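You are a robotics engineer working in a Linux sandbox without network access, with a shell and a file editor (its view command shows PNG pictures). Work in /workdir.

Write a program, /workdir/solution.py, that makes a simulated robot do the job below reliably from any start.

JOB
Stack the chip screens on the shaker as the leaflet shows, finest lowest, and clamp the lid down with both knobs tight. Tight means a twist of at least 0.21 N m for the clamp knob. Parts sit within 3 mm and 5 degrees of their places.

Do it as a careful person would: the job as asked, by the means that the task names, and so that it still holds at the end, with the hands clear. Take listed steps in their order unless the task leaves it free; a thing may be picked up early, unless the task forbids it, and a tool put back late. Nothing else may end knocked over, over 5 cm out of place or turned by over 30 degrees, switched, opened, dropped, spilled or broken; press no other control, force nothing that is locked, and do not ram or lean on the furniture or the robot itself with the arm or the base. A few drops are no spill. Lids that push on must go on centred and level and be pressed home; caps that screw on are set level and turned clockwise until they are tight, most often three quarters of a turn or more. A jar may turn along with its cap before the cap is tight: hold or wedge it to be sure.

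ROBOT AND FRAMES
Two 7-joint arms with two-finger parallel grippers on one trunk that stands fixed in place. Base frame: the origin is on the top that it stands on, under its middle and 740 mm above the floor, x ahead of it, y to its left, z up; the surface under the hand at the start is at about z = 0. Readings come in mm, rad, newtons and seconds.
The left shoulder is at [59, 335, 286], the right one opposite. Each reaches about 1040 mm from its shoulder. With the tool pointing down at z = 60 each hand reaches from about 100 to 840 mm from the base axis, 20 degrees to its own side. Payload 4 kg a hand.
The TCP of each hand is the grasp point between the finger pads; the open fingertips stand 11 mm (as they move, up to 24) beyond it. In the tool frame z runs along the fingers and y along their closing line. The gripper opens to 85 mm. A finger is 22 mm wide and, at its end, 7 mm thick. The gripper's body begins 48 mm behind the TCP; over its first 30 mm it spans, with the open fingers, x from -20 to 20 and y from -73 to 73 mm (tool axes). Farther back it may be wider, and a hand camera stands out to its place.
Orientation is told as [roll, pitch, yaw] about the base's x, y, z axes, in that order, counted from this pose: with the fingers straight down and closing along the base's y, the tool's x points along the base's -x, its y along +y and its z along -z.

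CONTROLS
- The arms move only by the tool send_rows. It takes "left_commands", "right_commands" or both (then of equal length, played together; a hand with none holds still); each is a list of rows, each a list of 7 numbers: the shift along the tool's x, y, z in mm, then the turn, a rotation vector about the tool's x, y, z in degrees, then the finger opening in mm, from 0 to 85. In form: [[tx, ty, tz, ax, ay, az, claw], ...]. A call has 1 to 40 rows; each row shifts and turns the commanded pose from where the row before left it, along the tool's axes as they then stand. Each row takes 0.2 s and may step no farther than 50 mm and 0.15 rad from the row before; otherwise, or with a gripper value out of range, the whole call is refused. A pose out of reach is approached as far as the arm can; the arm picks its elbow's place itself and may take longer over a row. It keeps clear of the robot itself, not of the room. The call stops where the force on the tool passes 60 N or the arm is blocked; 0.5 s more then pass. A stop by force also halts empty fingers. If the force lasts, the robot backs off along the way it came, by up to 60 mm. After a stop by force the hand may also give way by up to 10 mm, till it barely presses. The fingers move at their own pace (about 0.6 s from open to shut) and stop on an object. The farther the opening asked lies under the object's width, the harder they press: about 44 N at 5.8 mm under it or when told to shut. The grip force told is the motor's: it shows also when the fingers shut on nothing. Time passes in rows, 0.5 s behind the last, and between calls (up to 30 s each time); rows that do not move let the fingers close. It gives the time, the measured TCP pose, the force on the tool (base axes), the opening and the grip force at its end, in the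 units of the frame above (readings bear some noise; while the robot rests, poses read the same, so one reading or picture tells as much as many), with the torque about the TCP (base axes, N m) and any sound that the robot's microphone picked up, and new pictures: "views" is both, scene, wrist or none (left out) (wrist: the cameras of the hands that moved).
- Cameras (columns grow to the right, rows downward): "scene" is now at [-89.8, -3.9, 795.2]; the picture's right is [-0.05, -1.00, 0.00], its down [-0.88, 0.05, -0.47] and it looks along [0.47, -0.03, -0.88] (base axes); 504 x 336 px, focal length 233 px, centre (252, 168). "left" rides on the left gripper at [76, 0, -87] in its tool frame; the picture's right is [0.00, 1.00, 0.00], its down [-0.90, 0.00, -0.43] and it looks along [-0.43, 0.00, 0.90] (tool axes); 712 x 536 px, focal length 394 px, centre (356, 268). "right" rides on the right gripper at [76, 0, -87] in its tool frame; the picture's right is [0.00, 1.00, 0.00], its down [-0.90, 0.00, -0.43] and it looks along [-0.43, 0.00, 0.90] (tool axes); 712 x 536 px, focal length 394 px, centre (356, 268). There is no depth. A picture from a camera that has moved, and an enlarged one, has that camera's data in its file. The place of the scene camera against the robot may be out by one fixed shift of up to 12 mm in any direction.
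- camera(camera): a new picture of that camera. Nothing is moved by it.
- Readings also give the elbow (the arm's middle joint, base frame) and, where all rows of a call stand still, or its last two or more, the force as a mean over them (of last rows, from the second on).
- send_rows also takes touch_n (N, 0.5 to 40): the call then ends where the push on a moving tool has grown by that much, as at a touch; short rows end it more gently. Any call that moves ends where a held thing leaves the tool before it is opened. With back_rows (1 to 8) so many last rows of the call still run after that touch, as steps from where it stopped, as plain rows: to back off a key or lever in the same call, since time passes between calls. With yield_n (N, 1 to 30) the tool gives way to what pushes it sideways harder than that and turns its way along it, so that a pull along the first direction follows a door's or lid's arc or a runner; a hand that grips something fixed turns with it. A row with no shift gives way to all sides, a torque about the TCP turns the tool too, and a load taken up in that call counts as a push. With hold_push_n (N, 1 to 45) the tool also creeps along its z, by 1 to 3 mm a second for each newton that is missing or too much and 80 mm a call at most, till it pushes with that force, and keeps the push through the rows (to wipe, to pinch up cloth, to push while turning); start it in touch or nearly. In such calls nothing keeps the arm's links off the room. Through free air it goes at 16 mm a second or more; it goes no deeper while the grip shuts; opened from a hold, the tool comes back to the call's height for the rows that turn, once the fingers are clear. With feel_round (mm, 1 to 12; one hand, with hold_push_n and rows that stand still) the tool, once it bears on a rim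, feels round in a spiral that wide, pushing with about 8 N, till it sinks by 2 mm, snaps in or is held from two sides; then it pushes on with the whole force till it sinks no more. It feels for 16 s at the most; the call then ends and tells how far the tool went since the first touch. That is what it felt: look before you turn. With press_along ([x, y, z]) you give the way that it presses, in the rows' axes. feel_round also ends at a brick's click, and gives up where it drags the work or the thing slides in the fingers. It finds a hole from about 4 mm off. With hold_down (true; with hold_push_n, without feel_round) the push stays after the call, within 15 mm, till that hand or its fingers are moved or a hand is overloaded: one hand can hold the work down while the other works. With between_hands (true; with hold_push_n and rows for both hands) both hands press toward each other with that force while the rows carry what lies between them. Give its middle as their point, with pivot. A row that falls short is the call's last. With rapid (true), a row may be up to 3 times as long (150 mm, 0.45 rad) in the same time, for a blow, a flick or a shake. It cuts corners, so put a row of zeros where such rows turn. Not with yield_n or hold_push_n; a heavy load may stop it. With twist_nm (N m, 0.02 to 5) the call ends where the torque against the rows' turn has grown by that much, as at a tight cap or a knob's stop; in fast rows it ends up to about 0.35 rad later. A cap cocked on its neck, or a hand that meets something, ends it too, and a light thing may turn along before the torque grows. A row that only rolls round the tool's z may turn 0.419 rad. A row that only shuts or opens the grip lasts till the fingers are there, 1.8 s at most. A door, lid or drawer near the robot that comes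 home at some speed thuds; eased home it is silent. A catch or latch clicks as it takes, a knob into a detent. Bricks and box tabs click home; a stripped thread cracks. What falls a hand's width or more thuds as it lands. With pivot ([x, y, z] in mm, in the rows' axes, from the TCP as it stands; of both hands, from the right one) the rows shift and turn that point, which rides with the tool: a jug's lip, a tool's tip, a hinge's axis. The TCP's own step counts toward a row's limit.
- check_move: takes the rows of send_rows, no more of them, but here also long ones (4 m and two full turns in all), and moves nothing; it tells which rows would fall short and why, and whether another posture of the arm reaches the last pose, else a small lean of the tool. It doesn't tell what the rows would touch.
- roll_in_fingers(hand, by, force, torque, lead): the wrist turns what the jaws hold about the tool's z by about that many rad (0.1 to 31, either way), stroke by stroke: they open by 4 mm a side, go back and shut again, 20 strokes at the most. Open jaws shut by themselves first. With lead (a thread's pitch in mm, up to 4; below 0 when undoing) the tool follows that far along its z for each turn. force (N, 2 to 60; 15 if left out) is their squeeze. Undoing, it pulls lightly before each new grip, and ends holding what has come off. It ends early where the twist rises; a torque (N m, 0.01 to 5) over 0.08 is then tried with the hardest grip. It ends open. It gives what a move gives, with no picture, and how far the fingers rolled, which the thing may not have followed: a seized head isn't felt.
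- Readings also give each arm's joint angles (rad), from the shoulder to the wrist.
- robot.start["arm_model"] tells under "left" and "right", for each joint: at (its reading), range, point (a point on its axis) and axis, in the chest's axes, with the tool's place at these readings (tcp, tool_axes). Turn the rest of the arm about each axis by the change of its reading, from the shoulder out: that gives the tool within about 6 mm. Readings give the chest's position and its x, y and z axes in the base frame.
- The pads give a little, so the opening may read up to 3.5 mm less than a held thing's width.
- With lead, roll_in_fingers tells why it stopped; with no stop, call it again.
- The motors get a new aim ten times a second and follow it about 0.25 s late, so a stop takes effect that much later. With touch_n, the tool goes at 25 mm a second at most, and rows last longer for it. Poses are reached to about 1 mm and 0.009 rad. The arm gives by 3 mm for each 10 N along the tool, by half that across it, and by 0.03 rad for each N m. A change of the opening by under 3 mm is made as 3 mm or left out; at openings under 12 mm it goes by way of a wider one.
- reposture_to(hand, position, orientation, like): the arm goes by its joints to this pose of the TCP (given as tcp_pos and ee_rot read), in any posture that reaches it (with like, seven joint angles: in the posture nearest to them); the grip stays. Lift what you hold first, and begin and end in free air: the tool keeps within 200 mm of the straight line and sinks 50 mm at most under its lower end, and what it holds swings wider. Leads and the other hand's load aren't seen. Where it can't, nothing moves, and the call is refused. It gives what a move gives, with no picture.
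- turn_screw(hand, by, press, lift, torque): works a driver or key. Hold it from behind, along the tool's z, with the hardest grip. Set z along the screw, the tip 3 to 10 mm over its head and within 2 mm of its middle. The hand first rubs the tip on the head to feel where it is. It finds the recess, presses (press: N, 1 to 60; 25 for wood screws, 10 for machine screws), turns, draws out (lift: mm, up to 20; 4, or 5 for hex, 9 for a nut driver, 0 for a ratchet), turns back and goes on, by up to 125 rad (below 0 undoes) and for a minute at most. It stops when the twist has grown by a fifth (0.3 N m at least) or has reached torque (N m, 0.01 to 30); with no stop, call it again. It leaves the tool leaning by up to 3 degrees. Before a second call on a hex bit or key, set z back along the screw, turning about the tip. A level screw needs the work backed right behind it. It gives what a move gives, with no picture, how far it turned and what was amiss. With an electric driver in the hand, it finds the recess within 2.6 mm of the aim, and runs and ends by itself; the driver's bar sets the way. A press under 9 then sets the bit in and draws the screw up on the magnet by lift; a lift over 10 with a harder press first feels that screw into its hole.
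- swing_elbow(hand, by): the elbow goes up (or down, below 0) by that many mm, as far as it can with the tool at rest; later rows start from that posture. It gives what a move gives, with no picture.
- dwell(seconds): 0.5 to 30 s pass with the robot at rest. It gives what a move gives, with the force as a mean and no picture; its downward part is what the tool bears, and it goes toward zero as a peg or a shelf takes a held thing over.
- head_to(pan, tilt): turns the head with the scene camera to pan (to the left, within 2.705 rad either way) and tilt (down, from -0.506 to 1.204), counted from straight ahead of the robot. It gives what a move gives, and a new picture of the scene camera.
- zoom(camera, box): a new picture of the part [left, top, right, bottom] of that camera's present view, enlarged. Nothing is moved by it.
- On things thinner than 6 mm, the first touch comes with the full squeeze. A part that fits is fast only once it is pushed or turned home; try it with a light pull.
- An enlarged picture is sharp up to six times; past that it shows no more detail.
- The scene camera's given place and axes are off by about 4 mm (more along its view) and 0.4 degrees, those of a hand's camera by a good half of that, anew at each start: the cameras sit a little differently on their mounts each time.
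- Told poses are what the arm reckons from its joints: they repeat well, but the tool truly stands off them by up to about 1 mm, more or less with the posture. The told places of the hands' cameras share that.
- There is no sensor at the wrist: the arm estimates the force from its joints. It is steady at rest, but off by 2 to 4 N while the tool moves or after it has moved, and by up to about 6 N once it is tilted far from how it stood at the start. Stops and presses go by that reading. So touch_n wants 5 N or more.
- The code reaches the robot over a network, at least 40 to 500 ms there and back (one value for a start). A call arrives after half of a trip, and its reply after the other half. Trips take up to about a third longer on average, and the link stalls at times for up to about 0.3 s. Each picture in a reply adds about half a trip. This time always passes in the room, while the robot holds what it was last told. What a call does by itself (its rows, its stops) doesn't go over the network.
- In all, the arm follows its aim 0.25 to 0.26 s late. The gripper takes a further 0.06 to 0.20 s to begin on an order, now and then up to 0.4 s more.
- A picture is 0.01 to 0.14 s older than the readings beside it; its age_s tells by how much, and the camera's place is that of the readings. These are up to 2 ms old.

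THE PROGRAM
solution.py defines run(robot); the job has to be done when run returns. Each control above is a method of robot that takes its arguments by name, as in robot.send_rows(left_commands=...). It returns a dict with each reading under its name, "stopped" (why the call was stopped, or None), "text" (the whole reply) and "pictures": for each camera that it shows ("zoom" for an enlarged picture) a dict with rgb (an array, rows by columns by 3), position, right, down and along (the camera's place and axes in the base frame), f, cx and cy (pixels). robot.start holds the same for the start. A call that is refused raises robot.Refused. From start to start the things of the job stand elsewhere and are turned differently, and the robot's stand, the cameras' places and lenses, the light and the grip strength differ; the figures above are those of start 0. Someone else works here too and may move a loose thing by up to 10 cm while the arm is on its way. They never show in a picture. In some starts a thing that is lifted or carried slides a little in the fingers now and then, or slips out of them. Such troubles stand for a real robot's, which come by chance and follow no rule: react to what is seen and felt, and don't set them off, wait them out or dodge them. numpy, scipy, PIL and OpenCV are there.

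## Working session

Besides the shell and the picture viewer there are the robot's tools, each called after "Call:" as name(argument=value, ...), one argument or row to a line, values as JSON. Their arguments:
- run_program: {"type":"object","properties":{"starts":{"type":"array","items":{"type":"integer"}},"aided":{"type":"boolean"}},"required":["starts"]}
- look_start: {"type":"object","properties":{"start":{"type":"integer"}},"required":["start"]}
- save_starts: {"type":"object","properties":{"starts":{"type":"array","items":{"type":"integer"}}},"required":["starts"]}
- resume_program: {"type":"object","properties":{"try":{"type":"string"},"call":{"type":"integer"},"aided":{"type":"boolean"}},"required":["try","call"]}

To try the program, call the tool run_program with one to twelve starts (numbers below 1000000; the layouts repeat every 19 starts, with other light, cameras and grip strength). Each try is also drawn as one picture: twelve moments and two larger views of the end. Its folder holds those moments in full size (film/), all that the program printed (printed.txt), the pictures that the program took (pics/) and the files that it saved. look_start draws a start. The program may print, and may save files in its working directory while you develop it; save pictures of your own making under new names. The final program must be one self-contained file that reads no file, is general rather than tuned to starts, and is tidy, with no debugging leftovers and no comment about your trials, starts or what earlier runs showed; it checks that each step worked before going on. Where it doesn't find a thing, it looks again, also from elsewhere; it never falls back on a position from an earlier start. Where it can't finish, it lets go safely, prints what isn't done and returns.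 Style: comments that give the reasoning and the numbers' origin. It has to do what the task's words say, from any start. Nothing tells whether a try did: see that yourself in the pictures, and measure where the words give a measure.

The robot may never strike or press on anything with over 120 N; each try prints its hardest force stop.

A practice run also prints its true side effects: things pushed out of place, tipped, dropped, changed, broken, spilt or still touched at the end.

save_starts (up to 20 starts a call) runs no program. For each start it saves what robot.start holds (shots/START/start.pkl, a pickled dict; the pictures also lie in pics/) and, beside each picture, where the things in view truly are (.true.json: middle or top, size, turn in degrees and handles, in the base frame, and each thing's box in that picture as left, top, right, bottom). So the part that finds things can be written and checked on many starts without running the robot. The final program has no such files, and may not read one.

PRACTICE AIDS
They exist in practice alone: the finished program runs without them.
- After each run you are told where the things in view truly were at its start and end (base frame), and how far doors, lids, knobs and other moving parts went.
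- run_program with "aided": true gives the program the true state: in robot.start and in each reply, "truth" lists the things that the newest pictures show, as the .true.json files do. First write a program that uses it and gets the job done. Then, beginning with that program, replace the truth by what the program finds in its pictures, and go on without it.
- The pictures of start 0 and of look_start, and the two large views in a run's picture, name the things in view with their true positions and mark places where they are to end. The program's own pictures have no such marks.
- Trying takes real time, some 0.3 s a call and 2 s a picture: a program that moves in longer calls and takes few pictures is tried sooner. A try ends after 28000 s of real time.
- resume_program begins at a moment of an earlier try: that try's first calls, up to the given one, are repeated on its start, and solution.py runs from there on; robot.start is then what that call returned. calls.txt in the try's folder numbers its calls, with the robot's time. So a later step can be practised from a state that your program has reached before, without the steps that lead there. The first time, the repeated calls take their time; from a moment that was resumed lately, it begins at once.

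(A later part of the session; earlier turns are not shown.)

```bash
cd /workdir && cat src/3_arms.py src/4_world.py
```

```text
# ---------------------------------------------------------------- the arms

class Chain:
    """An arm's joints, and the postures that its controller puts them in."""

    def __init__(self, start, side):
        model = start["arm_model"][side]
        chest = told_pose(start["chest position"], start["chest axes"])
        self.at = np.array(model["at"])
        self.limits = np.array(model["range"]) + (0.05, -0.05)
        self.limits[3, 0] = 0.3   # a nearly straight elbow moves wildly
        self.points = carried(chest, model["point"])
        axes = np.array(model["axis"]) @ chest[:3, :3].T
        self.axes = axes / np.linalg.norm(axes, axis=1, keepdims=True)
        self.tool = chest @ told_pose(model["tcp"], model["tool_axes"])
        self.shoulder = self.points[1]
        self.upper, self.lower = np.linalg.norm(np.diff(self.points[[1, 3, 5]], axis=0), axis=1)

    def forward(self, joints):
        """The tool's pose, and a point and a direction of each joint's axis."""
        turn, shift = np.eye(3), np.zeros(3)
        points, axes = np.empty((7, 3)), np.empty((7, 3))
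        for k, angle in enumerate(joints - self.at):
            points[k], axes[k] = turn @ self.points[k] + shift, turn @ self.axes[k]
            turn = turn @ rotation(self.axes[k] * angle)
            shift = points[k] - turn @ self.points[k]
        return pose(shift, axes=turn) @ self.tool, points, axes

    def reach(self, joints, goal, moving=1.0, rounds=5):
        """The nearest joints that put the tool at the goal, or None."""
        for _ in range(rounds):
            tool, points, axes = self.forward(joints)
            # The controller weighs 300 mm like 1 rad and changes the joints least.
            miss = np.append((goal[:3, 3] - tool[:3, 3]) / 300, rotation_vector(goal @ inverse(tool)))
            if np.abs(miss).max() < 0.002:
                return joints
            slopes = np.vstack([np.cross(axes, tool[:3, 3] - points).T / 300, axes.T]) * moving
            step = slopes.T @ np.linalg.solve(slopes @ slopes.T + 1e-5 * np.eye(6), miss)
            joints = joints + step / max(1, np.abs(step).max() / 0.5)
        return None

    def allowed(self, joints):
        return joints is not None and np.all((joints > self.limits[:, 0]) & (joints < self.limits[:, 1]))

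    def upright(self, goal):
        """The joints for a pose with the elbow straight above the arm's line, or None."""
        wrist = carried(goal, (0, 0, -WRIST)) - self.shoulder
        cosine = (wrist @ wrist - self.upper ** 2 - self.lower ** 2) / (2 * self.upper * self.lower)
        if not -0.85 < cosine < 0.97:
            return None
        bend = math.acos(cosine)
        lift = (math.atan2(math.hypot(*wrist[:2]), wrist[2])
                - math.atan2(self.lower * math.sin(bend), self.upper + self.lower * cosine))
        swing = math.atan2(wrist[1], wrist[0]) * self.axes[0, 2]
        joints = np.array([swing, lift, 0, bend, 0, math.pi - lift - bend, 0])
        tool, _, axes = self.forward(joints)
        joints[6] = wrapped(heading(goal) - heading(tool)) * axes[6, 2]
        joints = self.reach(joints, goal, moving=np.arange(7) != 2, rounds=12)
        return wrapped(joints) if joints is not None and self.allowed(wrapped(joints)) else None

    def elbow(self, joints):
        return self.forward(joints)[1][3]

    def link_spheres(self, joints):
        """The upper arm's far half and the forearm."""
        shoulder, elbow, wrist = self.forward(joints)[1][[1, 3, 5]]
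        centres = np.vstack([np.linspace((shoulder + elbow) / 2, elbow, 4), np.linspace(elbow, wrist, 6)[1:]])
        return np.column_stack([centres, np.full(len(centres), 58.0)])


class Hand:
    """One arm with its gripper and its camera."""

    def __init__(self, robot, side):
        self.robot, self.side = robot, side
        self.chain = Chain(robot.start, side)
        self.lens = Lens()
        self.opening = 85.0
        self.load = None   # the thing in the fingers
        self.grip = None   # its pose in the tool's frame
        self.note(robot.start)
        # At rest the hand is drawn back and up over its own shoulder, its camera inward.
        outward = math.copysign(1, self.chain.shoulder[1])
        self.rest = tool_pose((250, 400 * outward, 440), -QUARTER * outward)

    def note(self, reply):
        turn = Rotation.from_euler("xyz", reply[self.side + "_ee_rot"]).as_matrix()
        self.now = pose(reply[self.side + "_tcp_pos"], axes=turn @ TOOL_DOWN)
        self.joints = np.array(reply[self.side + "_joint angles"])
        self.width = reply[self.side + "_gripper_width"]
        self.force = np.array(reply[self.side + "_force"])

    def call(self, control, **arguments):
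        try:
            reply = getattr(self.robot, control)(**arguments)
        except self.robot.Refused as refusal:
            raise Setback(f"{control} was refused: {refusal}") from None
        self.note(reply)
        return reply

    def spheres(self, joints=None):
        """The arm's bulk, as it stands or with these joints."""
        joints = self.joints if joints is None else joints
        tool = self.chain.forward(joints)[0]
        return np.vstack([self.chain.link_spheres(joints), placed_spheres(tool, WRIST_SPHERES),
                          placed_spheres(tool, gripper_spheres(self.width))])

    def rows(self, poses):
        """Counted from the pose as read, so that errors of earlier moves do not add up."""
        rows = []
        for before, after in zip([self.now, *poses], poses):
            step = inverse(before) @ after
            rows.append([*step[:3, 3].tolist(), *np.degrees(rotation_vector(step)).tolist(), self.opening])
        return rows

    def move(self, path, pace=40.0, **options):
        """Go through these poses, at so many mm a row.  Gives why it stopped, if it did."""
        while True:
            poses = in_steps([self.now, *path], pace)
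            now, path = poses[:39], poses[39:]
            # A still row at the end lets the arm come to rest before it is read.
            rows = self.rows(now + now[-1:])
            stopped = self.call("send_rows", **{self.side + "_commands": rows}, **options)["stopped"]
            if stopped or not path:
                return stopped

    def go(self, *path, pace=40.0):
        """A move through free air."""
        stopped = self.move(path, pace)
        if stopped:
            raise Setback(f"the {self.side} hand was stopped: {stopped}")
        distance, angle = mismatch(self.now, path[-1])
        if distance > 10 or angle > 0.08:
            raise Setback(f"the {self.side} hand fell {distance:.0f} mm short")

    def settle(self, goal):
        """Go to a pose and take out what the arm misses it by."""
        for _ in range(4):
            distance, angle = mismatch(self.now, goal)
            if distance < 0.3 and angle < 0.004:
                return
            self.go(goal, pace=15)

    def lower(self, goal, pace, touch):
        """Go down gently.  Gives how far above the goal a touch of so many newtons ended it."""
        stopped = self.move([goal], pace, touch_n=touch)
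        if stopped and "force" not in stopped:
            raise Setback(f"the {self.side} hand was stopped: {stopped}")
        return self.now[2, 3] - goal[2, 3]

    def set_opening(self, opening):
        self.opening = float(opening)
        self.call("send_rows", **{self.side + "_commands": self.rows([self.now] * 3)})

    def can_follow(self, path):
        """The robot's own verdict, which knows its bulk better than the spheres do."""
        rows = self.rows(in_steps([self.now, *path], 400, 1.0)[:40])
        return f"{self.side} hand would fall short" not in self.robot.check_move(**{self.side + "_commands": rows})

    def reposture(self, goal, joints):
        orientation = Rotation.from_matrix(goal[:3, :3] @ TOOL_DOWN).as_euler("xyz")
        stopped = self.call("reposture_to", hand=self.side, position=goal[:3, 3].tolist(),
                            orientation=orientation.tolist(), like=joints.tolist())["stopped"]
        if stopped:
            raise Setback(f"the {self.side} arm was stopped: {stopped}")


# ---------------------------------------------------------------- what stands where

@dataclass(eq=False)
class Thing:
    kind: Kind
    pose: np.ndarray = None      # None while it is not known
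    last: np.ndarray = None      # where it was before it went missing
    scale: float = 0.0           # of the picture that gave its pose, pixels to the mm
    in_sight: bool = False       # it showed in the last picture
    state: str = "loose"         # loose, held or placed
    squared: bool = False        # its pose's axes run along its wires
    votes: np.ndarray = field(default_factory=lambda: np.zeros(4))   # see label_signs

    def lose(self):
        if self.pose is not None:
            self.last = self.pose
        self.pose, self.scale, self.state = None, 0.0, "loose"
        self.forget_label()

    def forget_label(self):
        self.squared, self.votes = False, np.zeros(4)

    @property
    def label_known(self):
        """Seen on the pose's -x, or seen not to be on any of the other three sides."""
        return self.squared and (self.votes[0] > 0 or np.all(self.votes[1:] < 0))

    def read_label(self, picture):
        turn = mesh_turn(picture, self.pose)
        if turn is not None:
            if self.squared and abs(turn) > 0.15:
                self.forget_label()
            self.pose, self.squared = self.pose @ pose(yaw=turn), True
        if self.squared:
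            votes = self.votes + label_signs(picture, self.kind, self.pose)
            quarter = int(votes.argmax())
            self.pose, self.votes = self.pose @ pose(yaw=quarter * QUARTER), np.roll(votes, -quarter)


def gap_to(solids, frame, spheres):
    """The least distance from any of the spheres to any of a body's solids."""
    local = carried(inverse(frame), spheres[:, :3])
    turned = np.column_stack([np.hypot(local[:, 0], local[:, 1]), local[:, 2]])
    least = math.inf
    for low, high in solids:
        points = local if len(low) == 3 else turned
        beyond = np.maximum(np.maximum(low - points, points - high), 0)
        least = min(least, np.min(np.sqrt(np.einsum("ij,ij->i", beyond, beyond)) - spheres[:, 3]))
    return least


class World:
    """All that has been seen: the shaker, the leaflet, the parts and the table's extent."""

    def __init__(self):
        self.shaker, self.leaflet = Thing(SHAKER), Thing(LEAFLET)
        self.things = [Thing(kind) for kind in KINDS for _ in range(kind.count)]
        self.leaflet_score = 0.0
        self.bare = np.zeros(MAP_SHAPE, bool)   # where bare table has been seen
        # The hands start out in free air over this stretch; beyond it there may be walls.
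        self.far, self.right, self.left = 560.0, -520.0, 520.0

    def loose(self, kind):
        return [thing for thing in self.things if thing.kind is kind and thing.state == "loose"]

    def standing(self):
        return [thing for thing in (self.shaker, self.leaflet, *self.things)
                if thing.pose is not None and thing.state != "held"]

    def take_in(self, picture):
        self.bare |= picture.from_above(picture.colour("table") * picture.clear, 0) > 0.5
        if self.shaker.pose is None:
            self.shaker.pose = next((fit.pose for fit in detect(picture, SHAKER) if fit.in_view > 0.9), None)
        if self.shaker.pose is not None:
            self.follow_leaflet(picture)
            self.measure_table()
        for kind in KINDS:
            for thing in self.loose(kind):
                thing.in_sight = False
                if thing.pose is not None:
                    self.follow(thing, picture)
            missing = [thing for thing in self.loose(kind) if thing.pose is None]
            for fit in detect(picture, kind) if missing else ():
                if missing and self.vacant(kind, fit.pose):
                    thing = missing.pop()
                    thing.pose, thing.scale, thing.in_sight = fit.pose, fit.scale * fit.in_view ** 2, True
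        for thing in self.things:
            if thing.kind.labelled and thing.state == "loose" and thing.in_sight:
                thing.read_label(picture)

    def follow(self, thing, picture):
        """Measure a thing anew where it should be, or find that it is gone from there."""
        outline = carried(thing.pose, thing.kind.outline)
        if picture.on(picture.clear, outline).mean() < 0.5:
            return
        fit = fit_lying(picture, thing.kind, thing.pose)
        if believable(picture, thing.kind, fit):
            # From afar, a camera that is not calibrated may be out by 12 mm.
            thing.in_sight, moved = True, apart(fit.pose, thing.pose) > 13
            if moved:
                thing.forget_label()
            if moved or fit.scale * fit.in_view ** 2 > 0.6 * thing.scale:
                thing.pose, thing.scale = fit.pose, fit.scale * fit.in_view ** 2
            return
        inset = 1 - 2 / np.abs(thing.kind.outline).max(0).clip(6)
        within = carried(thing.pose, thing.kind.outline * (*inset[:2], 1))
        if picture.on(picture.colour("table") * picture.clear, within).mean() > 0.45:
            thing.lose()

    def follow_leaflet(self, picture):
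        """Keep the best fit; only those that show a side edge tell where the sheet ends."""
        fits = [] if self.leaflet.pose is None else [fit_lying(picture, LEAFLET, self.leaflet.pose)]
        if self.leaflet_score < 0.35:
            fits += detect(picture, LEAFLET)
        for fit in fits:
            score = fit.support ** 2 * fit.in_view
            if score > self.leaflet_score and apart(fit.pose, self.shaker.pose) < 450:
                self.leaflet.pose, self.leaflet_score = fit.pose, score

    def measure_table(self):
        """There is no wall over table that has been seen, nor short of the easel's back."""
        rows = slice(*(int((x - MAP_ORIGIN[0]) / CELL) for x in (150, 500)))
        seen = MAP_ORIGIN[1] + CELL * np.flatnonzero(self.bare[rows].mean(0) > 0.35)
        self.right, self.left = seen.min(initial=self.right), seen.max(initial=self.left)
        if self.leaflet.pose is not None:
            self.far = self.leaflet.pose[0, 3] + EASEL_DEPTH + 10

    def vacant(self, kind, where, margin=-3.0, skip=None):
        """Whether a part could lie there, clear of everything else."""
        points = np.vstack([kind.outline, kind.outline * (0.5, 0.5, 1), [(0, 0, kind.height)]])
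        spheres = placed_spheres(where, np.column_stack([points, np.full(len(points), 3.5)]))
        return where[0, 3] > 0 and self.clearance(spheres, skip) > margin

    def seen_share(self, point, radius=250):
        """How much of the table round a point has been seen to be bare."""
        cells = np.vstack([circle(r, 0)[:, :2] for r in np.linspace(0, radius, 12)]) + point[:2]
        rows, columns = ((cells - MAP_ORIGIN) / CELL).clip(0, np.array(MAP_SHAPE) - 1).astype(int).T
        return self.bare[rows, columns].mean()

    def clearance(self, spheres, skip=None):
        """The least distance from the spheres to the things, the walls and the robot's stand."""
        x, y, z, radius = spheres.T
        least = np.min([self.far - x, self.left - y, y - self.right] - radius)
        bodies = [(thing.kind.solids, thing.pose, thing.kind.radius * 1.4)
                  for thing in self.standing() if thing is not skip]
        bodies += [(STAND_SOLIDS, pose(), 100)] + [(COLUMN_SOLIDS, pose((60, y, 0)), 50) for y in (-330, 330)]
        for solids, frame, reach in bodies:
            top = frame[2, 3] + max(high[-1] for _, high in solids)
            near = (np.hypot(x - frame[0, 3], y - frame[1, 3]) < reach + radius + 40) & (z < top + radius + 40)
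            if near.any():
                least = min(least, gap_to(solids, frame, spheres[near]))
        return least
```

```bash
cd /workdir && cat src/5_planner.py
```

```text
# ---------------------------------------------------------------- planning moves

HOVER = 110.0                  # from here a grasp is looked at before the hand goes in
CARRY_LEVELS = (58, 140, 262)  # of a load's underside: just over the deck, between, over the rods
TRAVEL_LEVELS = (110, 210, 310)   # of an empty hand's TCP; the last clears rods and leaflet


def backed(tool, by):
    return tool @ pose((0, 0, -by))


def bulk(opening, kind=None, grip=None):
    """Spheres in the tool's frame for the hand and what it holds."""
    spheres = [WRIST_SPHERES, gripper_spheres(opening)]
    if kind:
        points = carried(grip, kind.outline[::1 + len(kind.outline) // 90])
        spheres.append(np.column_stack([points, np.zeros(len(points))]))
    return np.vstack(spheres)


def grasps(kind, lean):
    """Poses of the tool in a part's frame; a leaning one is raised to keep its tips as high."""
    tip, tools = fingertip(kind.grasp.width), []
    for yaw, offset, side in itertools.product(kind.grasp.yaws, kind.grasp.offsets, {-lean, lean}):
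        tool = tool_pose((0, 0, 0), math.radians(yaw), side) @ pose((4 * np.sign(side), offset, 7 - tip))
        lowest = carried(tool, [(-11, 0, tip), (11, 0, tip)])[:, 2].min()
        tools.append(raised(tool, kind.grasp.height - tip - lowest))
    return tools


def ways(start, end, level):
    """Paths from start to end, shortest first: up to the level, across while turning, then in.

    Some come in sideways from a point short of the end, and rise only there.
    """
    low = max(level, start[2, 3])
    high = max(low, end[2, 3])
    first, last = np.append(start[:2, 3], low), np.append(end[:2, 3], high)
    tracks = [([first, last], [])]
    for distance, bearing in itertools.product((110, 165), np.radians((0, 25, -25, 60, -60, 90, -90))):
        via = np.array([last[0] - distance * math.cos(bearing), last[1] + distance * math.sin(bearing), low])
        inward = [np.append(via[:2], high), last]
        tracks += [([first, via], inward), ([first, np.array([via[0], first[1], low]), via], inward)]
    tracks.sort(key=lambda track: np.linalg.norm(np.diff(np.array(track[0] + track[1])[:, :2], axis=0), axis=1).sum())
    short = wrapped(heading(end) - heading(start))
    for turn in (short, short - math.copysign(TURN, short)):
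        rest = rotation_vector(start[:3, :3].T @ rotation([0, 0, -turn]) @ end[:3, :3])
        for across, inward in tracks:
            # Three poses to a leg keep each turn under half a circle.
            points = np.vstack([across[:1], *(np.linspace(a, b, 4)[1:] for a, b in zip(across, across[1:]))])
            covered = np.cumsum(np.append(0, np.linalg.norm(np.diff(points, axis=0), axis=1) + 0.01))
            yield ([start] + [pose(point, axes=rotation([0, 0, turn * share]) @ start[:3, :3] @ rotation(rest * share))
                              for point, share in zip(points, covered / covered[-1])]
                   + [pose(point, axes=end[:3, :3]) for point in inward] + [end])


@dataclass
class Plan:
    hand: Hand
    grasp: np.ndarray   # the tool's pose in the part's frame
    goal: np.ndarray    # the part's pose at the end


class Planner:
    """Checks an arm's moves against the world, with the other arm at rest."""

    def __init__(self, world, hands):
        self.world = world
        self.other = {hand: other.spheres(other.chain.upright(other.rest))
                      for hand, other in zip(hands, hands[::-1])}

    def gap(self, hand, spheres, skip=None):
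        if np.min(spheres[:, 2] - spheres[:, 3]) < 0:
            return -1.0
        other = self.other[hand]
        near = spheres[np.abs(spheres[:, 1] - other[:, 1].mean()) < 260]
        between = cdist(near[:, :3], other[:, :3]) - near[:, 3:] - other[:, 3] - 25
        return min(self.world.clearance(spheres, skip), between.min(initial=math.inf))

    def room(self, hand, path, spheres, skip=None):
        """The least distance between the hand and anything else along a path."""
        poses = [path[0]] + in_steps(path, 12)
        return self.gap(hand, np.vstack([placed_spheres(frame, spheres) for frame in poses]), skip)

    def postures(self, hand, joints, path):
        """The joints at the end of a path, or None if the arm cannot follow it freely."""
        links = []
        for frame in in_steps(path, 40):
            joints = hand.chain.reach(joints, frame)
            if not hand.chain.allowed(joints):
                return None
            links.append(hand.chain.link_spheres(joints))
        return joints if self.gap(hand, np.vstack(links)) > 15 else None

    def route(self, hand, joints, start, end, spheres, level, skip=None, ending=None):
        """A free path at this level, or None.  ending tells which last joints will do."""
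        margin = min(12, *(self.room(hand, [frame], spheres, skip) - 1 for frame in (start, end)))
        for path in ways(start, end, level):
            if self.room(hand, path, spheres, skip) < margin:
                continue
            last = self.postures(hand, joints, path)
            if last is not None and (ending is None or ending(last)):
                return path
        return None

    def carry_route(self, hand, joints, start, thing, grip, goal, levels=CARRY_LEVELS):
        """A path for a held part to just over its goal, as low as can be: it may slip."""
        tool = goal @ inverse(grip)
        end = raised(tool, self.headroom(thing.kind, goal))
        spheres = bulk(thing.kind.grasp.width, thing.kind, grip)

        def ending(last):
            return self.postures(hand, last, [end, tool]) is not None

        for level in levels:
            path = self.route(hand, joints, start, end, spheres, level + tool[2, 3] - goal[2, 3], thing, ending)
            if path:
                return path
        return None

    @staticmethod
    def headroom(kind, goal):
        """How far above its goal a part is free of what it goes into or onto."""
        if goal[2, 3] < DECK / 2:
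            return CARRY_LEVELS[0]
        return SKIRT + 14 if goal[2, 3] < BAR_Z else ROD_TOP + 12 - goal[2, 3]

    def stance(self, hand, tool, opening, back, skip):
        """A score for going straight in to a tool pose from so far back, or None."""
        path = [backed(tool, back), tool]
        joints = [hand.chain.upright(frame) for frame in path]
        if joints[0] is None or joints[1] is None:
            return None
        room = self.room(hand, path, bulk(opening), skip)
        if room < 4 or self.gap(hand, hand.chain.link_spheres(joints[1])) < 15:
            return None
        # Room round the hand counts most, then room in the wrist's and the elbow's ranges.
        return min(room, 20) - 6 * max(abs(joints[1][6]) - 1.8, 0) - 20 * max(joints[1][3] - 2.2, 0)

    def transfer(self, hand, thing, lean, goals, barred):
        """The best way for a hand to bring a thing to one of these poses, or None."""
        opening = thing.kind.grasp.opening
        takes = []
        for grasp in grasps(thing.kind, lean):
            tool = thing.pose @ grasp
            if not any(np.all(np.less(mismatch(tool, other), (25, 0.3))) for other in barred):
                score = self.stance(hand, tool, opening, HOVER, thing)
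                if score is not None:
                    takes.append((score, grasp))
        options, scores = [], {}
        for (score, grasp), (rank, goal) in itertools.product(takes, goals):
            tool = goal @ grasp
            key = tuple(np.round(np.append(tool[:3, 3], tool[:3, :3] * 20)))
            if key not in scores:
                scores[key] = self.stance(hand, tool, opening, 40, thing)
            if scores[key] is not None:
                turn = abs(wrapped(heading(goal) - heading(thing.pose)))
                options.append((score + scores[key] + rank - 2 * turn, grasp, goal))
        options.sort(key=lambda option: -option[0])
        for level, (_, grasp, goal) in itertools.product(CARRY_LEVELS, options[:1] + options[1::max(1, len(options) // 12)][:5]):
            lifted = raised(thing.pose, CARRY_LEVELS[0]) @ grasp
            joints = hand.chain.upright(lifted)
            if joints is not None and self.carry_route(hand, joints, lifted, thing, inverse(grasp), goal, [level]):
                return Plan(hand, grasp, goal)
        return None

    def free_spots(self, kind, shoulder, near, skip):
        """Bare places that the arm at this shoulder reaches well, nearest to a pose first."""
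        spots = [pose((x, y, 0)) for x in range(170, 560, 30) for y in range(-760, 460, 30)
                 if 290 + kind.radius < math.dist((x, y), shoulder[:2]) < 620]
        spots.sort(key=lambda spot: apart(spot, near))
        body = np.array([(0, 0, 0, kind.radius + 25.0), (0, 0, 90, 85)])
        found = []
        for spot in spots:
            if (all(apart(spot, other) > 70 for other in found) and self.world.seen_share(spot[:2, 3], kind.radius + 10) > 0.97
                    and self.world.clearance(placed_spheres(spot, body), skip) > 0):
                found.append(spot)
        return found
```

```bash
cd /workdir && cat src/6_job.py; cat dev/tail.py
```

```text
# ---------------------------------------------------------------- the job

PITCH = 1.25   # of the M8 rods
TIGHT = 0.4    # N m: the 0.21 asked for, and twice the 0.1 that the wrist's estimate may be out


class Job:
    def __init__(self, robot):
        self.robot, self.world = robot, World()
        self.left, self.right = self.hands = Hand(robot, "left"), Hand(robot, "right")
        self.planner = Planner(self.world, self.hands)
        self.fitted = []    # the things in their places, in the order of PLACES
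        self.tight = False
        self.barred = []    # grasps that have failed

    # ---- moving an empty hand

    def travel(self, hand, goal, opening=85):
        """Take an empty hand to a pose, after putting the other to rest."""
        other = self.left if hand is self.right else self.right
        if goal is not hand.rest and mismatch(other.now, other.rest)[0] > 20:
            self.travel(other, other.rest)
        upright = hand.chain.upright(goal)
        if upright is None:
            raise Setback(f"the {hand.side} hand cannot reach there")
        spheres = np.vstack([bulk(opening), gripper_spheres(hand.opening)])
        hand.opening = float(opening)

        def ending(joints):
            return math.dist(hand.chain.elbow(joints), hand.chain.elbow(upright)) < 90

        for level in TRAVEL_LEVELS:
            path = self.planner.route(hand, hand.joints, hand.now, goal, spheres, level, ending=ending)
            if path:
                return hand.go(*path[1:])
        # Straight moves would wind the arm up, so it goes by its joints, over everything.
        for height in (370, 330):
            high = at_height(goal, max(goal[2, 3], height))
            joints = hand.chain.upright(high)
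            if joints is not None:
                hand.move([at_height(hand.now, max(hand.now[2, 3], height))])
                if hand.now[2, 3] < 320:
                    break
                hand.reposture(high, joints)
                return hand.go(goal)
        raise Setback(f"no way for the {hand.side} hand")

    # ---- looking

    def picture(self, hand, data=None):
        data = data or self.robot.camera(camera=hand.side)["pictures"][hand.side]
        picture = Picture(data, hand.lens)
        hand.lens.tint = picture.tint
        other = self.left if hand is self.right else self.right
        fingers = placed_spheres(hand.now, gripper_spheres(hand.width) + (0, 0, 0, 2))
        picture.hide(np.vstack([fingers, other.spheres()]))
        return picture

    def look(self, hand, data=None):
        picture = self.picture(hand, data)
        self.world.take_in(picture)
        return picture

    def look_from(self, views):
        """Take a picture from the first of these tool poses that a hand gets to."""
        for hand, view in itertools.product((self.right, self.left), views):
            joints = hand.chain.upright(view)
            if joints is None or abs(joints[6]) > 2.7 or self.planner.gap(hand, hand.spheres(joints)) < 20:
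                continue
            try:
                self.travel(hand, view)
            except Setback as setback:
                print(setback)
                continue
            return self.look(hand)
        return None

    def look_at(self, point, height, yaw):
        """Look down on a point, as near as can be toward this yaw."""
        turns = np.radians((0, 45, -45, 90, -90, 135, -135, 180))
        return self.look_from([tool_pose((*point[:2], height), yaw + turn) @ pose((short, 0, 0))
                               for short in (0.1 * height, 0.4 * height) for turn in turns])

    def search(self, found, last=None):
        """Look over the table until found() holds: first where the thing last was."""
        if last is not None:
            for height, yaw in ((260, 0), (320, QUARTER), (320, -QUARTER)):
                if not found():
                    self.look_at(last[:2, 3], height, yaw)
        for sweep, yaw in enumerate((-QUARTER, QUARTER, 0, math.pi)):
            done = []
            while not found():
                # The table's known stretch grows with each picture.
                points = [(x, y) for x in ((330,) if sweep < 2 else (170, 480))
                          for y in np.arange(self.world.right + 130, self.world.left - 120, 20)
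                          if all(math.dist((x, y), other) > 240 for other in done)]
                if not points:
                    break
                done.append(min(points, key=lambda point: self.world.seen_share(point) + abs(point[1] - self.right.now[1, 3]) / 4000))
                self.look_at(done[-1], 380 if sweep < 2 else 320, yaw)
        return found()

    def find(self, thing):
        if not self.search(lambda: thing.pose is not None, thing.last):
            raise GiveUp(f"the {thing.kind.name} is nowhere to be seen")

    def find_label(self, thing):
        """Look at a screen from above for its wires, then at each side not yet seen."""
        if not thing.squared:
            self.look_at(thing.pose[:2, 3], 170, 0)
        tried = []
        while thing.pose is not None and not thing.label_known:
            sides = [heading(thing.pose) + quarter * QUARTER for quarter in range(4) if thing.votes[quarter] == 0]
            sides = [side for side in sides if all(abs(wrapped(side - other)) > 0.5 for other in tried)]
            if not sides:
                return
            tried.append(min(sides, key=lambda side: abs(wrapped(side - heading(self.right.now)))))
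            self.look_from([tool_pose((*thing.pose[:2, 3], height), tried[-1] + aslant) @ pose((short, 0, 0))
                            for height, short in ((130, 120), (220, 170), (130, 75), (310, 220))
                            for aslant in (0, 0.45, -0.45)])

    def calibrate(self):
        """Circle over the shaker with the right camera; from two sides it is right over a rod."""
        hand, pictures = self.right, []
        for height, yaw, back in ((300, -90, 0), (450, -45, 0), (300, 0, 0), (300, 90, 0), (300, 180, 0), (150, 0, 120)):
            shaker = self.world.shaker.pose
            view = shaker @ tool_pose((0, 0, height), math.radians(yaw)) @ pose((back + ROD_Y - CAMERA[0], 0, 0))
            joints = hand.chain.upright(view)
            if joints is None or self.planner.gap(hand, hand.spheres(joints)) < 10:
                continue
            self.travel(hand, view)
            pictures.append(self.look(hand))
        if len(pictures) < 3:
            raise Setback("too few views of the shaker")
        lens, shaker, misfit = calibrate(pictures, self.world.shaker.pose)
        print("calibrated", lens.mount[:3, 3].round(2), (1000 * rotation_vector(lens.mount)).round(1), round(lens.zoom, 4), shaker[:2, 3].round(2), round(heading(shaker), 4), round(misfit, 2), len(pictures))  # DEBUG
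        if misfit > 0.8:
            raise Setback("the shaker's pictures do not agree")
        lens.tint, hand.lens, self.world.shaker.pose = hand.lens.tint, lens, shaker
        for thing in self.world.things:
            thing.scale /= 2
        self.world.leaflet_score = 0.0
        for picture in pictures:
            self.world.follow_leaflet(picture)

    # ---- handling a part

    def holds(self, hand):
        return abs(hand.width - hand.load.kind.grasp.width) < (2.8 if hand.load.kind.grasp is BY_WALL else 4.5)

    def check_hold(self, hand, stopped=None):
        thing = hand.load
        thing.pose = hand.now @ hand.grip
        if hand.width < 1.5 or (stopped and "left" in stopped and not self.holds(hand)):
            thing.lose()
            hand.load = None
            raise Setback(f"the {thing.kind.name} slipped out ({stopped})")
        if stopped:
            raise Setback(f"the {thing.kind.name} was stopped: {stopped}")

    def pick(self, hand, thing, grasp):
        planned, name = thing.pose, thing.kind.name
        self.travel(hand, backed(planned @ grasp, HOVER), thing.kind.grasp.opening)
        # Someone may move the part at any time, so it is looked at twice on the way in.
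        for back in (HOVER, 45):
            if back < HOVER:
                hand.go(backed(thing.pose @ grasp, back))
            self.look(hand)
            if back == HOVER and not thing.in_sight:
                thing.lose()
            if thing.pose is None or apart(thing.pose, planned) > 15 or mismatch(thing.pose, planned)[1] > 0.25:
                raise Setback(f"the {name} is not where it was")
            tool = thing.pose @ grasp
            if self.planner.room(hand, [hand.now, tool], bulk(hand.opening), thing) < 2:
                raise Setback(f"something is in the way of the {name}")
            if back == HOVER and not hand.can_follow([tool, raised(tool, CARRY_LEVELS[0])]):
                self.barred.append(tool)
                raise Setback(f"the robot cannot take the {name} that way")
        hand.settle(backed(tool, 20))
        if hand.lower(tool, 4, 8) > 3:
            self.barred.append(tool)
            raise Setback(f"the fingers met something at the {name}")
        before = hand.now
        hand.set_opening(0)
        hand.load, hand.grip = thing, inverse(before) @ thing.pose
        if not self.holds(hand):
            width, hand.load = hand.width, None
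            hand.set_opening(thing.kind.grasp.opening)
            raise Setback(f"the grip on the {name} reads {width} mm")
        thing.state = "held"
        self.check_hold(hand, hand.move([raised(hand.now, CARRY_LEVELS[0])], 15))
        self.measure_grip(hand)

    def measure_grip(self, hand):
        """Fit the held part's pose in the fingers: as it was, or slid and swung between the pads."""
        thing, picture = hand.load, self.picture(hand)
        self.check_hold(hand)
        pads = hand.now @ pose((0, 0, 17))
        depth = 0.6 if hand is self.right else 3
        fit = fit_outline(picture, thing.kind, thing.pose, (3, 3, depth, 0.015, 0.015, 0.05), pads, 5)
        slid = max((fit_outline(picture, thing.kind, pads @ pose(axes=rotation((0, swing, 0))) @ inverse(pads) @ thing.pose,
                                (10, 3, 10, 0.1, 0.3, 0.1), pads, 12) for swing in (0, -0.25, 0.25)), key=lambda fit: fit.merit)
        old = hand.grip  # DEBUG
        for f in (fit, slid):  # DEBUG
            g = inverse(hand.now) @ f.pose  # DEBUG
            print("   grip", thing.kind.name, hand.width, (g[:3, 3] - old[:3, 3]).round(1), np.degrees(rotation_vector(g @ inverse(old))).round(1), "s%.2f v%.2f e%.2f" % (f.support, f.in_view, f.error))  # DEBUG
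        if slid.merit > fit.merit + 0.15:
            fit = slid
        if fit.support < 0.5:
            raise Setback(f"the {thing.kind.name} does not show as it should in the fingers")
        thing.pose = fit.pose
        if thing.kind.labelled:
            turn = mesh_turn(picture, thing.pose)
            print("   mesh", turn)  # DEBUG
            thing.pose = thing.pose @ pose(yaw=turn or 0)
        hand.grip = inverse(hand.now) @ thing.pose

    def carry(self, hand, goal):
        thing = hand.load
        path = self.planner.carry_route(hand, hand.joints, hand.now, thing, hand.grip, goal)
        if path is None or not hand.can_follow(path[1:]):
            raise Setback(f"no way to carry the {thing.kind.name}")
        self.check_hold(hand, hand.move(path[1:], 30))
        if mismatch(hand.now, path[-1])[0] > 10:
            raise Setback(f"the {thing.kind.name} was not carried all the way")

    def set_down(self, hand, goal, play=0.0):
        """Lower the held part to its goal; a touch may come `play` early, as on a thread."""
        thing = hand.load
        headroom = self.planner.headroom(thing.kind, goal)
        # Should it catch on an edge, it is tried again a little to each side.
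        for aside in ((0, 0), (0, 0), (1, 0), (-1, 0), (0, 1), (0, -1), (1.5, 1.5), (-1.5, -1.5), (1.5, -1.5), (-1.5, 1.5)):
            hand.settle(raised(goal @ inverse(hand.grip), headroom))
            self.measure_grip(hand)
            tool = shifted(goal @ inverse(hand.grip), (*aside, 0))
            if self.planner.room(hand, [raised(tool, headroom), tool], bulk(hand.width), thing) < 0:
                raise Setback(f"the {thing.kind.name} has swung too far in the fingers")
            hand.settle(raised(tool, headroom - 7 if headroom != CARRY_LEVELS[0] else 10))
            early = hand.lower(raised(tool, -3), 1.5, 6) - 3
            print("   set down", thing.kind.name, aside, round(early, 1), (hand.now[:2, 3] - tool[:2, 3]).round(1), hand.force)  # DEBUG
            self.check_hold(hand)
            if early < play + 2.5 or goal[2, 3] < DECK / 2:
                return
        hand.go(raised(tool, headroom), pace=10)
        raise Setback(f"the {thing.kind.name} does not go into its place")

    def let_go(self, hand, state):
        thing, hand.load = hand.load, None
        thing.state, thing.scale = state, 0.0
        hand.set_opening(thing.kind.grasp.opening)
        hand.go(backed(hand.now, 30), raised(backed(hand.now, 30), 60), pace=20)

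    def inspect(self, hand, thing, goal, aside=4.0):
        """Measure a fitted part from where the hand stands."""
        freedom = (aside, aside, 6, 0.03, 0.03, 0 if thing.kind.round else 0.3)
        picture = self.picture(hand)
        fit = max((fit_outline(picture, thing.kind, goal @ pose(yaw=turn), freedom, reach=5)
                   for turn in ((-0.35, 0, 0.35) if thing.kind is KNOB else (0,))), key=lambda fit: fit.merit)
        if thing.kind.labelled:
            fit.pose = fit.pose @ pose(yaw=mesh_turn(picture, fit.pose) or 0)
        print("   inspect", thing.kind.name, (fit.pose[:3, 3] - goal[:3, 3]).round(1), np.degrees(rotation_vector(fit.pose @ inverse(goal))).round(1), "s%.2f v%.2f e%.2f" % (fit.support, fit.in_view, fit.error))  # DEBUG
        return fit

    # ---- the steps

    def relay(self, thing):
        """Put a part where the right hand can take it with the fingers straight down."""
        spots = self.planner.free_spots(thing.kind, self.right.chain.shoulder, thing.pose, thing)
        goals = [(-2 * k, pose(spot[:3, 3], heading(thing.pose) + turn))
                 for k, spot in enumerate(spots[:5]) for turn in np.radians((0, 60, -60, 120, -120))]
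        for lean, hand in itertools.product((0, 0.15, 0.3, 0.45, 0.6), (self.right, self.left)):
            plan = self.planner.transfer(hand, thing, lean, goals, self.barred)
            if plan:
                print("   relay", hand.side, lean, thing.pose[:2, 3].round(), plan.goal[:2, 3].round())  # DEBUG
                self.pick(hand, thing, plan.grasp)
                self.carry(hand, plan.goal)
                self.set_down(hand, plan.goal)
                thing.pose = plan.goal
                self.let_go(hand, "loose")
                self.look(hand)
                return
        raise Setback(f"no hand can take the {thing.kind.name}")

    def fit(self, kind, y, z):
        """Bring a part of this kind to its place.  Gives it, or None if it was only brought nearer."""
        hand, place = self.right, self.world.shaker.pose @ pose((0, y, z))
        thing = min(self.world.loose(kind), key=lambda thing: math.inf if thing.pose is None else apart(thing.pose, place))
        self.find(thing)
        if kind.labelled:
            self.find_label(thing)
            if thing.pose is None:
                raise Setback(f"the {kind.name} is not where it was")
        yaws = (0,) if kind.labelled else (0, 180) if kind is BAR else range(0, 360, 30)
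        plan = self.planner.transfer(hand, thing, 0, [(0, place @ pose(yaw=math.radians(yaw))) for yaw in yaws], self.barred)
        if plan is None:
            return self.relay(thing)
        print("fit", kind.name, thing.pose[:2, 3].round(1), round(math.degrees(heading(thing.pose))), thing.votes if kind.labelled else "", "tool yaw", round(math.degrees(heading(thing.pose @ plan.grasp))), round(math.degrees(heading(plan.goal @ plan.grasp))))  # DEBUG
        self.pick(hand, thing, plan.grasp)
        self.carry(hand, plan.goal)
        self.set_down(hand, plan.goal, 8.5 if kind is KNOB else 0)
        if kind is KNOB:
            start = thing.pose[2, 3]
            hand.load, thing.state = None, "placed"
            self.turn(thing, (start - KNOB_Z - 1.0) / PITCH)
            return thing
        thing.pose = plan.goal
        self.let_go(hand, "placed")
        self.inspect(hand, thing, plan.goal)
        return thing

    def turn(self, knob, turns):
        """Screw down the knob between the fingers.  Gives whether it has come tight."""
        hand, tight = self.right, False
        while turns > 0.05 and not tight:
            part = min(turns, 2)
            reply = hand.call("roll_in_fingers", hand=hand.side, by=part * TURN, force=15, torque=TIGHT, lead=PITCH)
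            hand.opening = hand.width
            rolled = reply["fingers rolled"] / TURN
            tight = "torque" in (reply["stopped"] or "")
            turns -= max(rolled, 0.1)
            knob.pose = pose((*knob.pose[:2, 3], knob.pose[2, 3] - rolled * PITCH), heading(hand.now))
            print("   rolled", round(rolled, 2), reply["stopped"], knob.pose[2, 3].round(1), hand.now[:3, 3], reply["right_torque"], reply["t"], hand.joints[6])  # DEBUG
            if reply["stopped"] and not tight:
                raise Setback(f"turning a knob: {reply['stopped']}")
            hand.settle(knob.pose @ tool_pose((0, 0, KNOB.grasp.height), 0))
        hand.go(raised(hand.now, 70), pace=20)
        self.inspect(hand, knob, knob.pose, 0.5)
        return tight

    def regrip(self, knob):
        hand = self.right
        tools = [knob.pose @ grasp for grasp in grasps(KNOB, 0)]
        joints = [hand.chain.upright(tool) for tool in tools]
        tool = min(zip(tools, joints), key=lambda pair: 9 if pair[1] is None else abs(pair[1][6] + 1.2))[0]
        self.travel(hand, raised(tool, 70), KNOB.grasp.opening)
        fit = self.inspect(hand, knob, knob.pose, 0.5)
        if fit.support > 0.6:
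            tool = tool @ pose(yaw=-wrapped(heading(fit.pose) - heading(knob.pose), TURN / 6))
        hand.settle(raised(tool, 30))
        if hand.lower(tool, 4, 8) > 3:
            raise Setback("the fingers met something at a knob")

    def clamp(self):
        """The bar rocks on the lid's boss, so the knobs go down by turns, half a turn each."""
        in_a_row = 0
        for knob in itertools.islice(itertools.cycle(self.fitted[-2:]), 24):
            self.regrip(knob)
            in_a_row = in_a_row + 1 if self.turn(knob, 2 / 3) else 0
            if in_a_row == 3:
                return True
        return False

    def recover(self):
        for hand in self.hands:
            if hand.load:
                raise GiveUp("holding")
            if hand.now[2, 3] < 300:
                hand.move([raised(hand.now, 80)], 20)

    def persist(self, step, *arguments):
        """Try a step until it gives a result."""
        for _ in range(10):
            try:
                result = step(*arguments)
                if result:
                    return result
            except Setback as setback:
                print(f"Setback: {setback}")
                self.recover()
        raise GiveUp("too many setbacks")

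    def do(self):
        for hand in self.hands:
            self.look(hand, self.robot.start["pictures"].get(hand.side))
        if not self.search(lambda: self.world.shaker.pose is not None):
            raise GiveUp("the shaker is nowhere to be seen")
        self.persist(lambda: self.calibrate() or True)
        for thing in (self.world.leaflet, *self.world.things):
            self.find(thing)
        print("found", [(t.kind.name, *t.pose[:2, 3].round().tolist()) for t in self.world.standing()], self.world.left, self.world.right, self.world.far)  # DEBUG
        for place in PLACES:
            self.fitted.append(self.persist(self.fit, *place))
        self.tight = self.persist(self.clamp)


def run(robot):
    job = Job(robot)
    try:
        job.do()
    except GiveUp as reason:
        print(f"Not finished: {reason}")


import builtins, time, traceback, pickle
_run, _state = run, {"t": 0, "n": 0}
def print(*a):
    with open("log.txt", "a") as f:
        builtins.print("[%d %.0f]" % (_state["n"], _state["t"]), *a, file=f)
    if str(a[0]).startswith(("Setback", "Not", "The")):
        _state.setdefault("notes", []).append(" ".join(map(str, a))[:90])
class _Spy:
    def __init__(s, robot): s.robot, s.start, s.Refused = robot, robot.start, robot.Refused
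    def __getattr__(s, name):
        def call(**k):
            o = getattr(s.robot, name)(**k)
            _state["n"] += 1
            if "t" in o: _state["t"] = o["t"]
            if o.get("stopped") and "as much as was asked" not in o["stopped"]: print("   stop:", name, o["stopped"])
            if name == "check_move" and any("short" in k for k in o): print("   check:", o["text"][:300])
            for key in o:
                if "sound" in key or "hear" in key or "micro" in key: print("   SOUND", key, o[key])
            return o
        return call
def run(robot):
    t0 = time.time()
    try:
        _run(_Spy(robot))
    except Exception:
        print(traceback.format_exc()); builtins.print(traceback.format_exc()[-600:])
    notes = _state.get("notes", [])
    builtins.print("real %.0f s, cpu %.0f;" % (time.time() - t0, time.process_time()), len(notes), "notes:", " | ".join(notes[:3] + notes[3:][-1:]))
```

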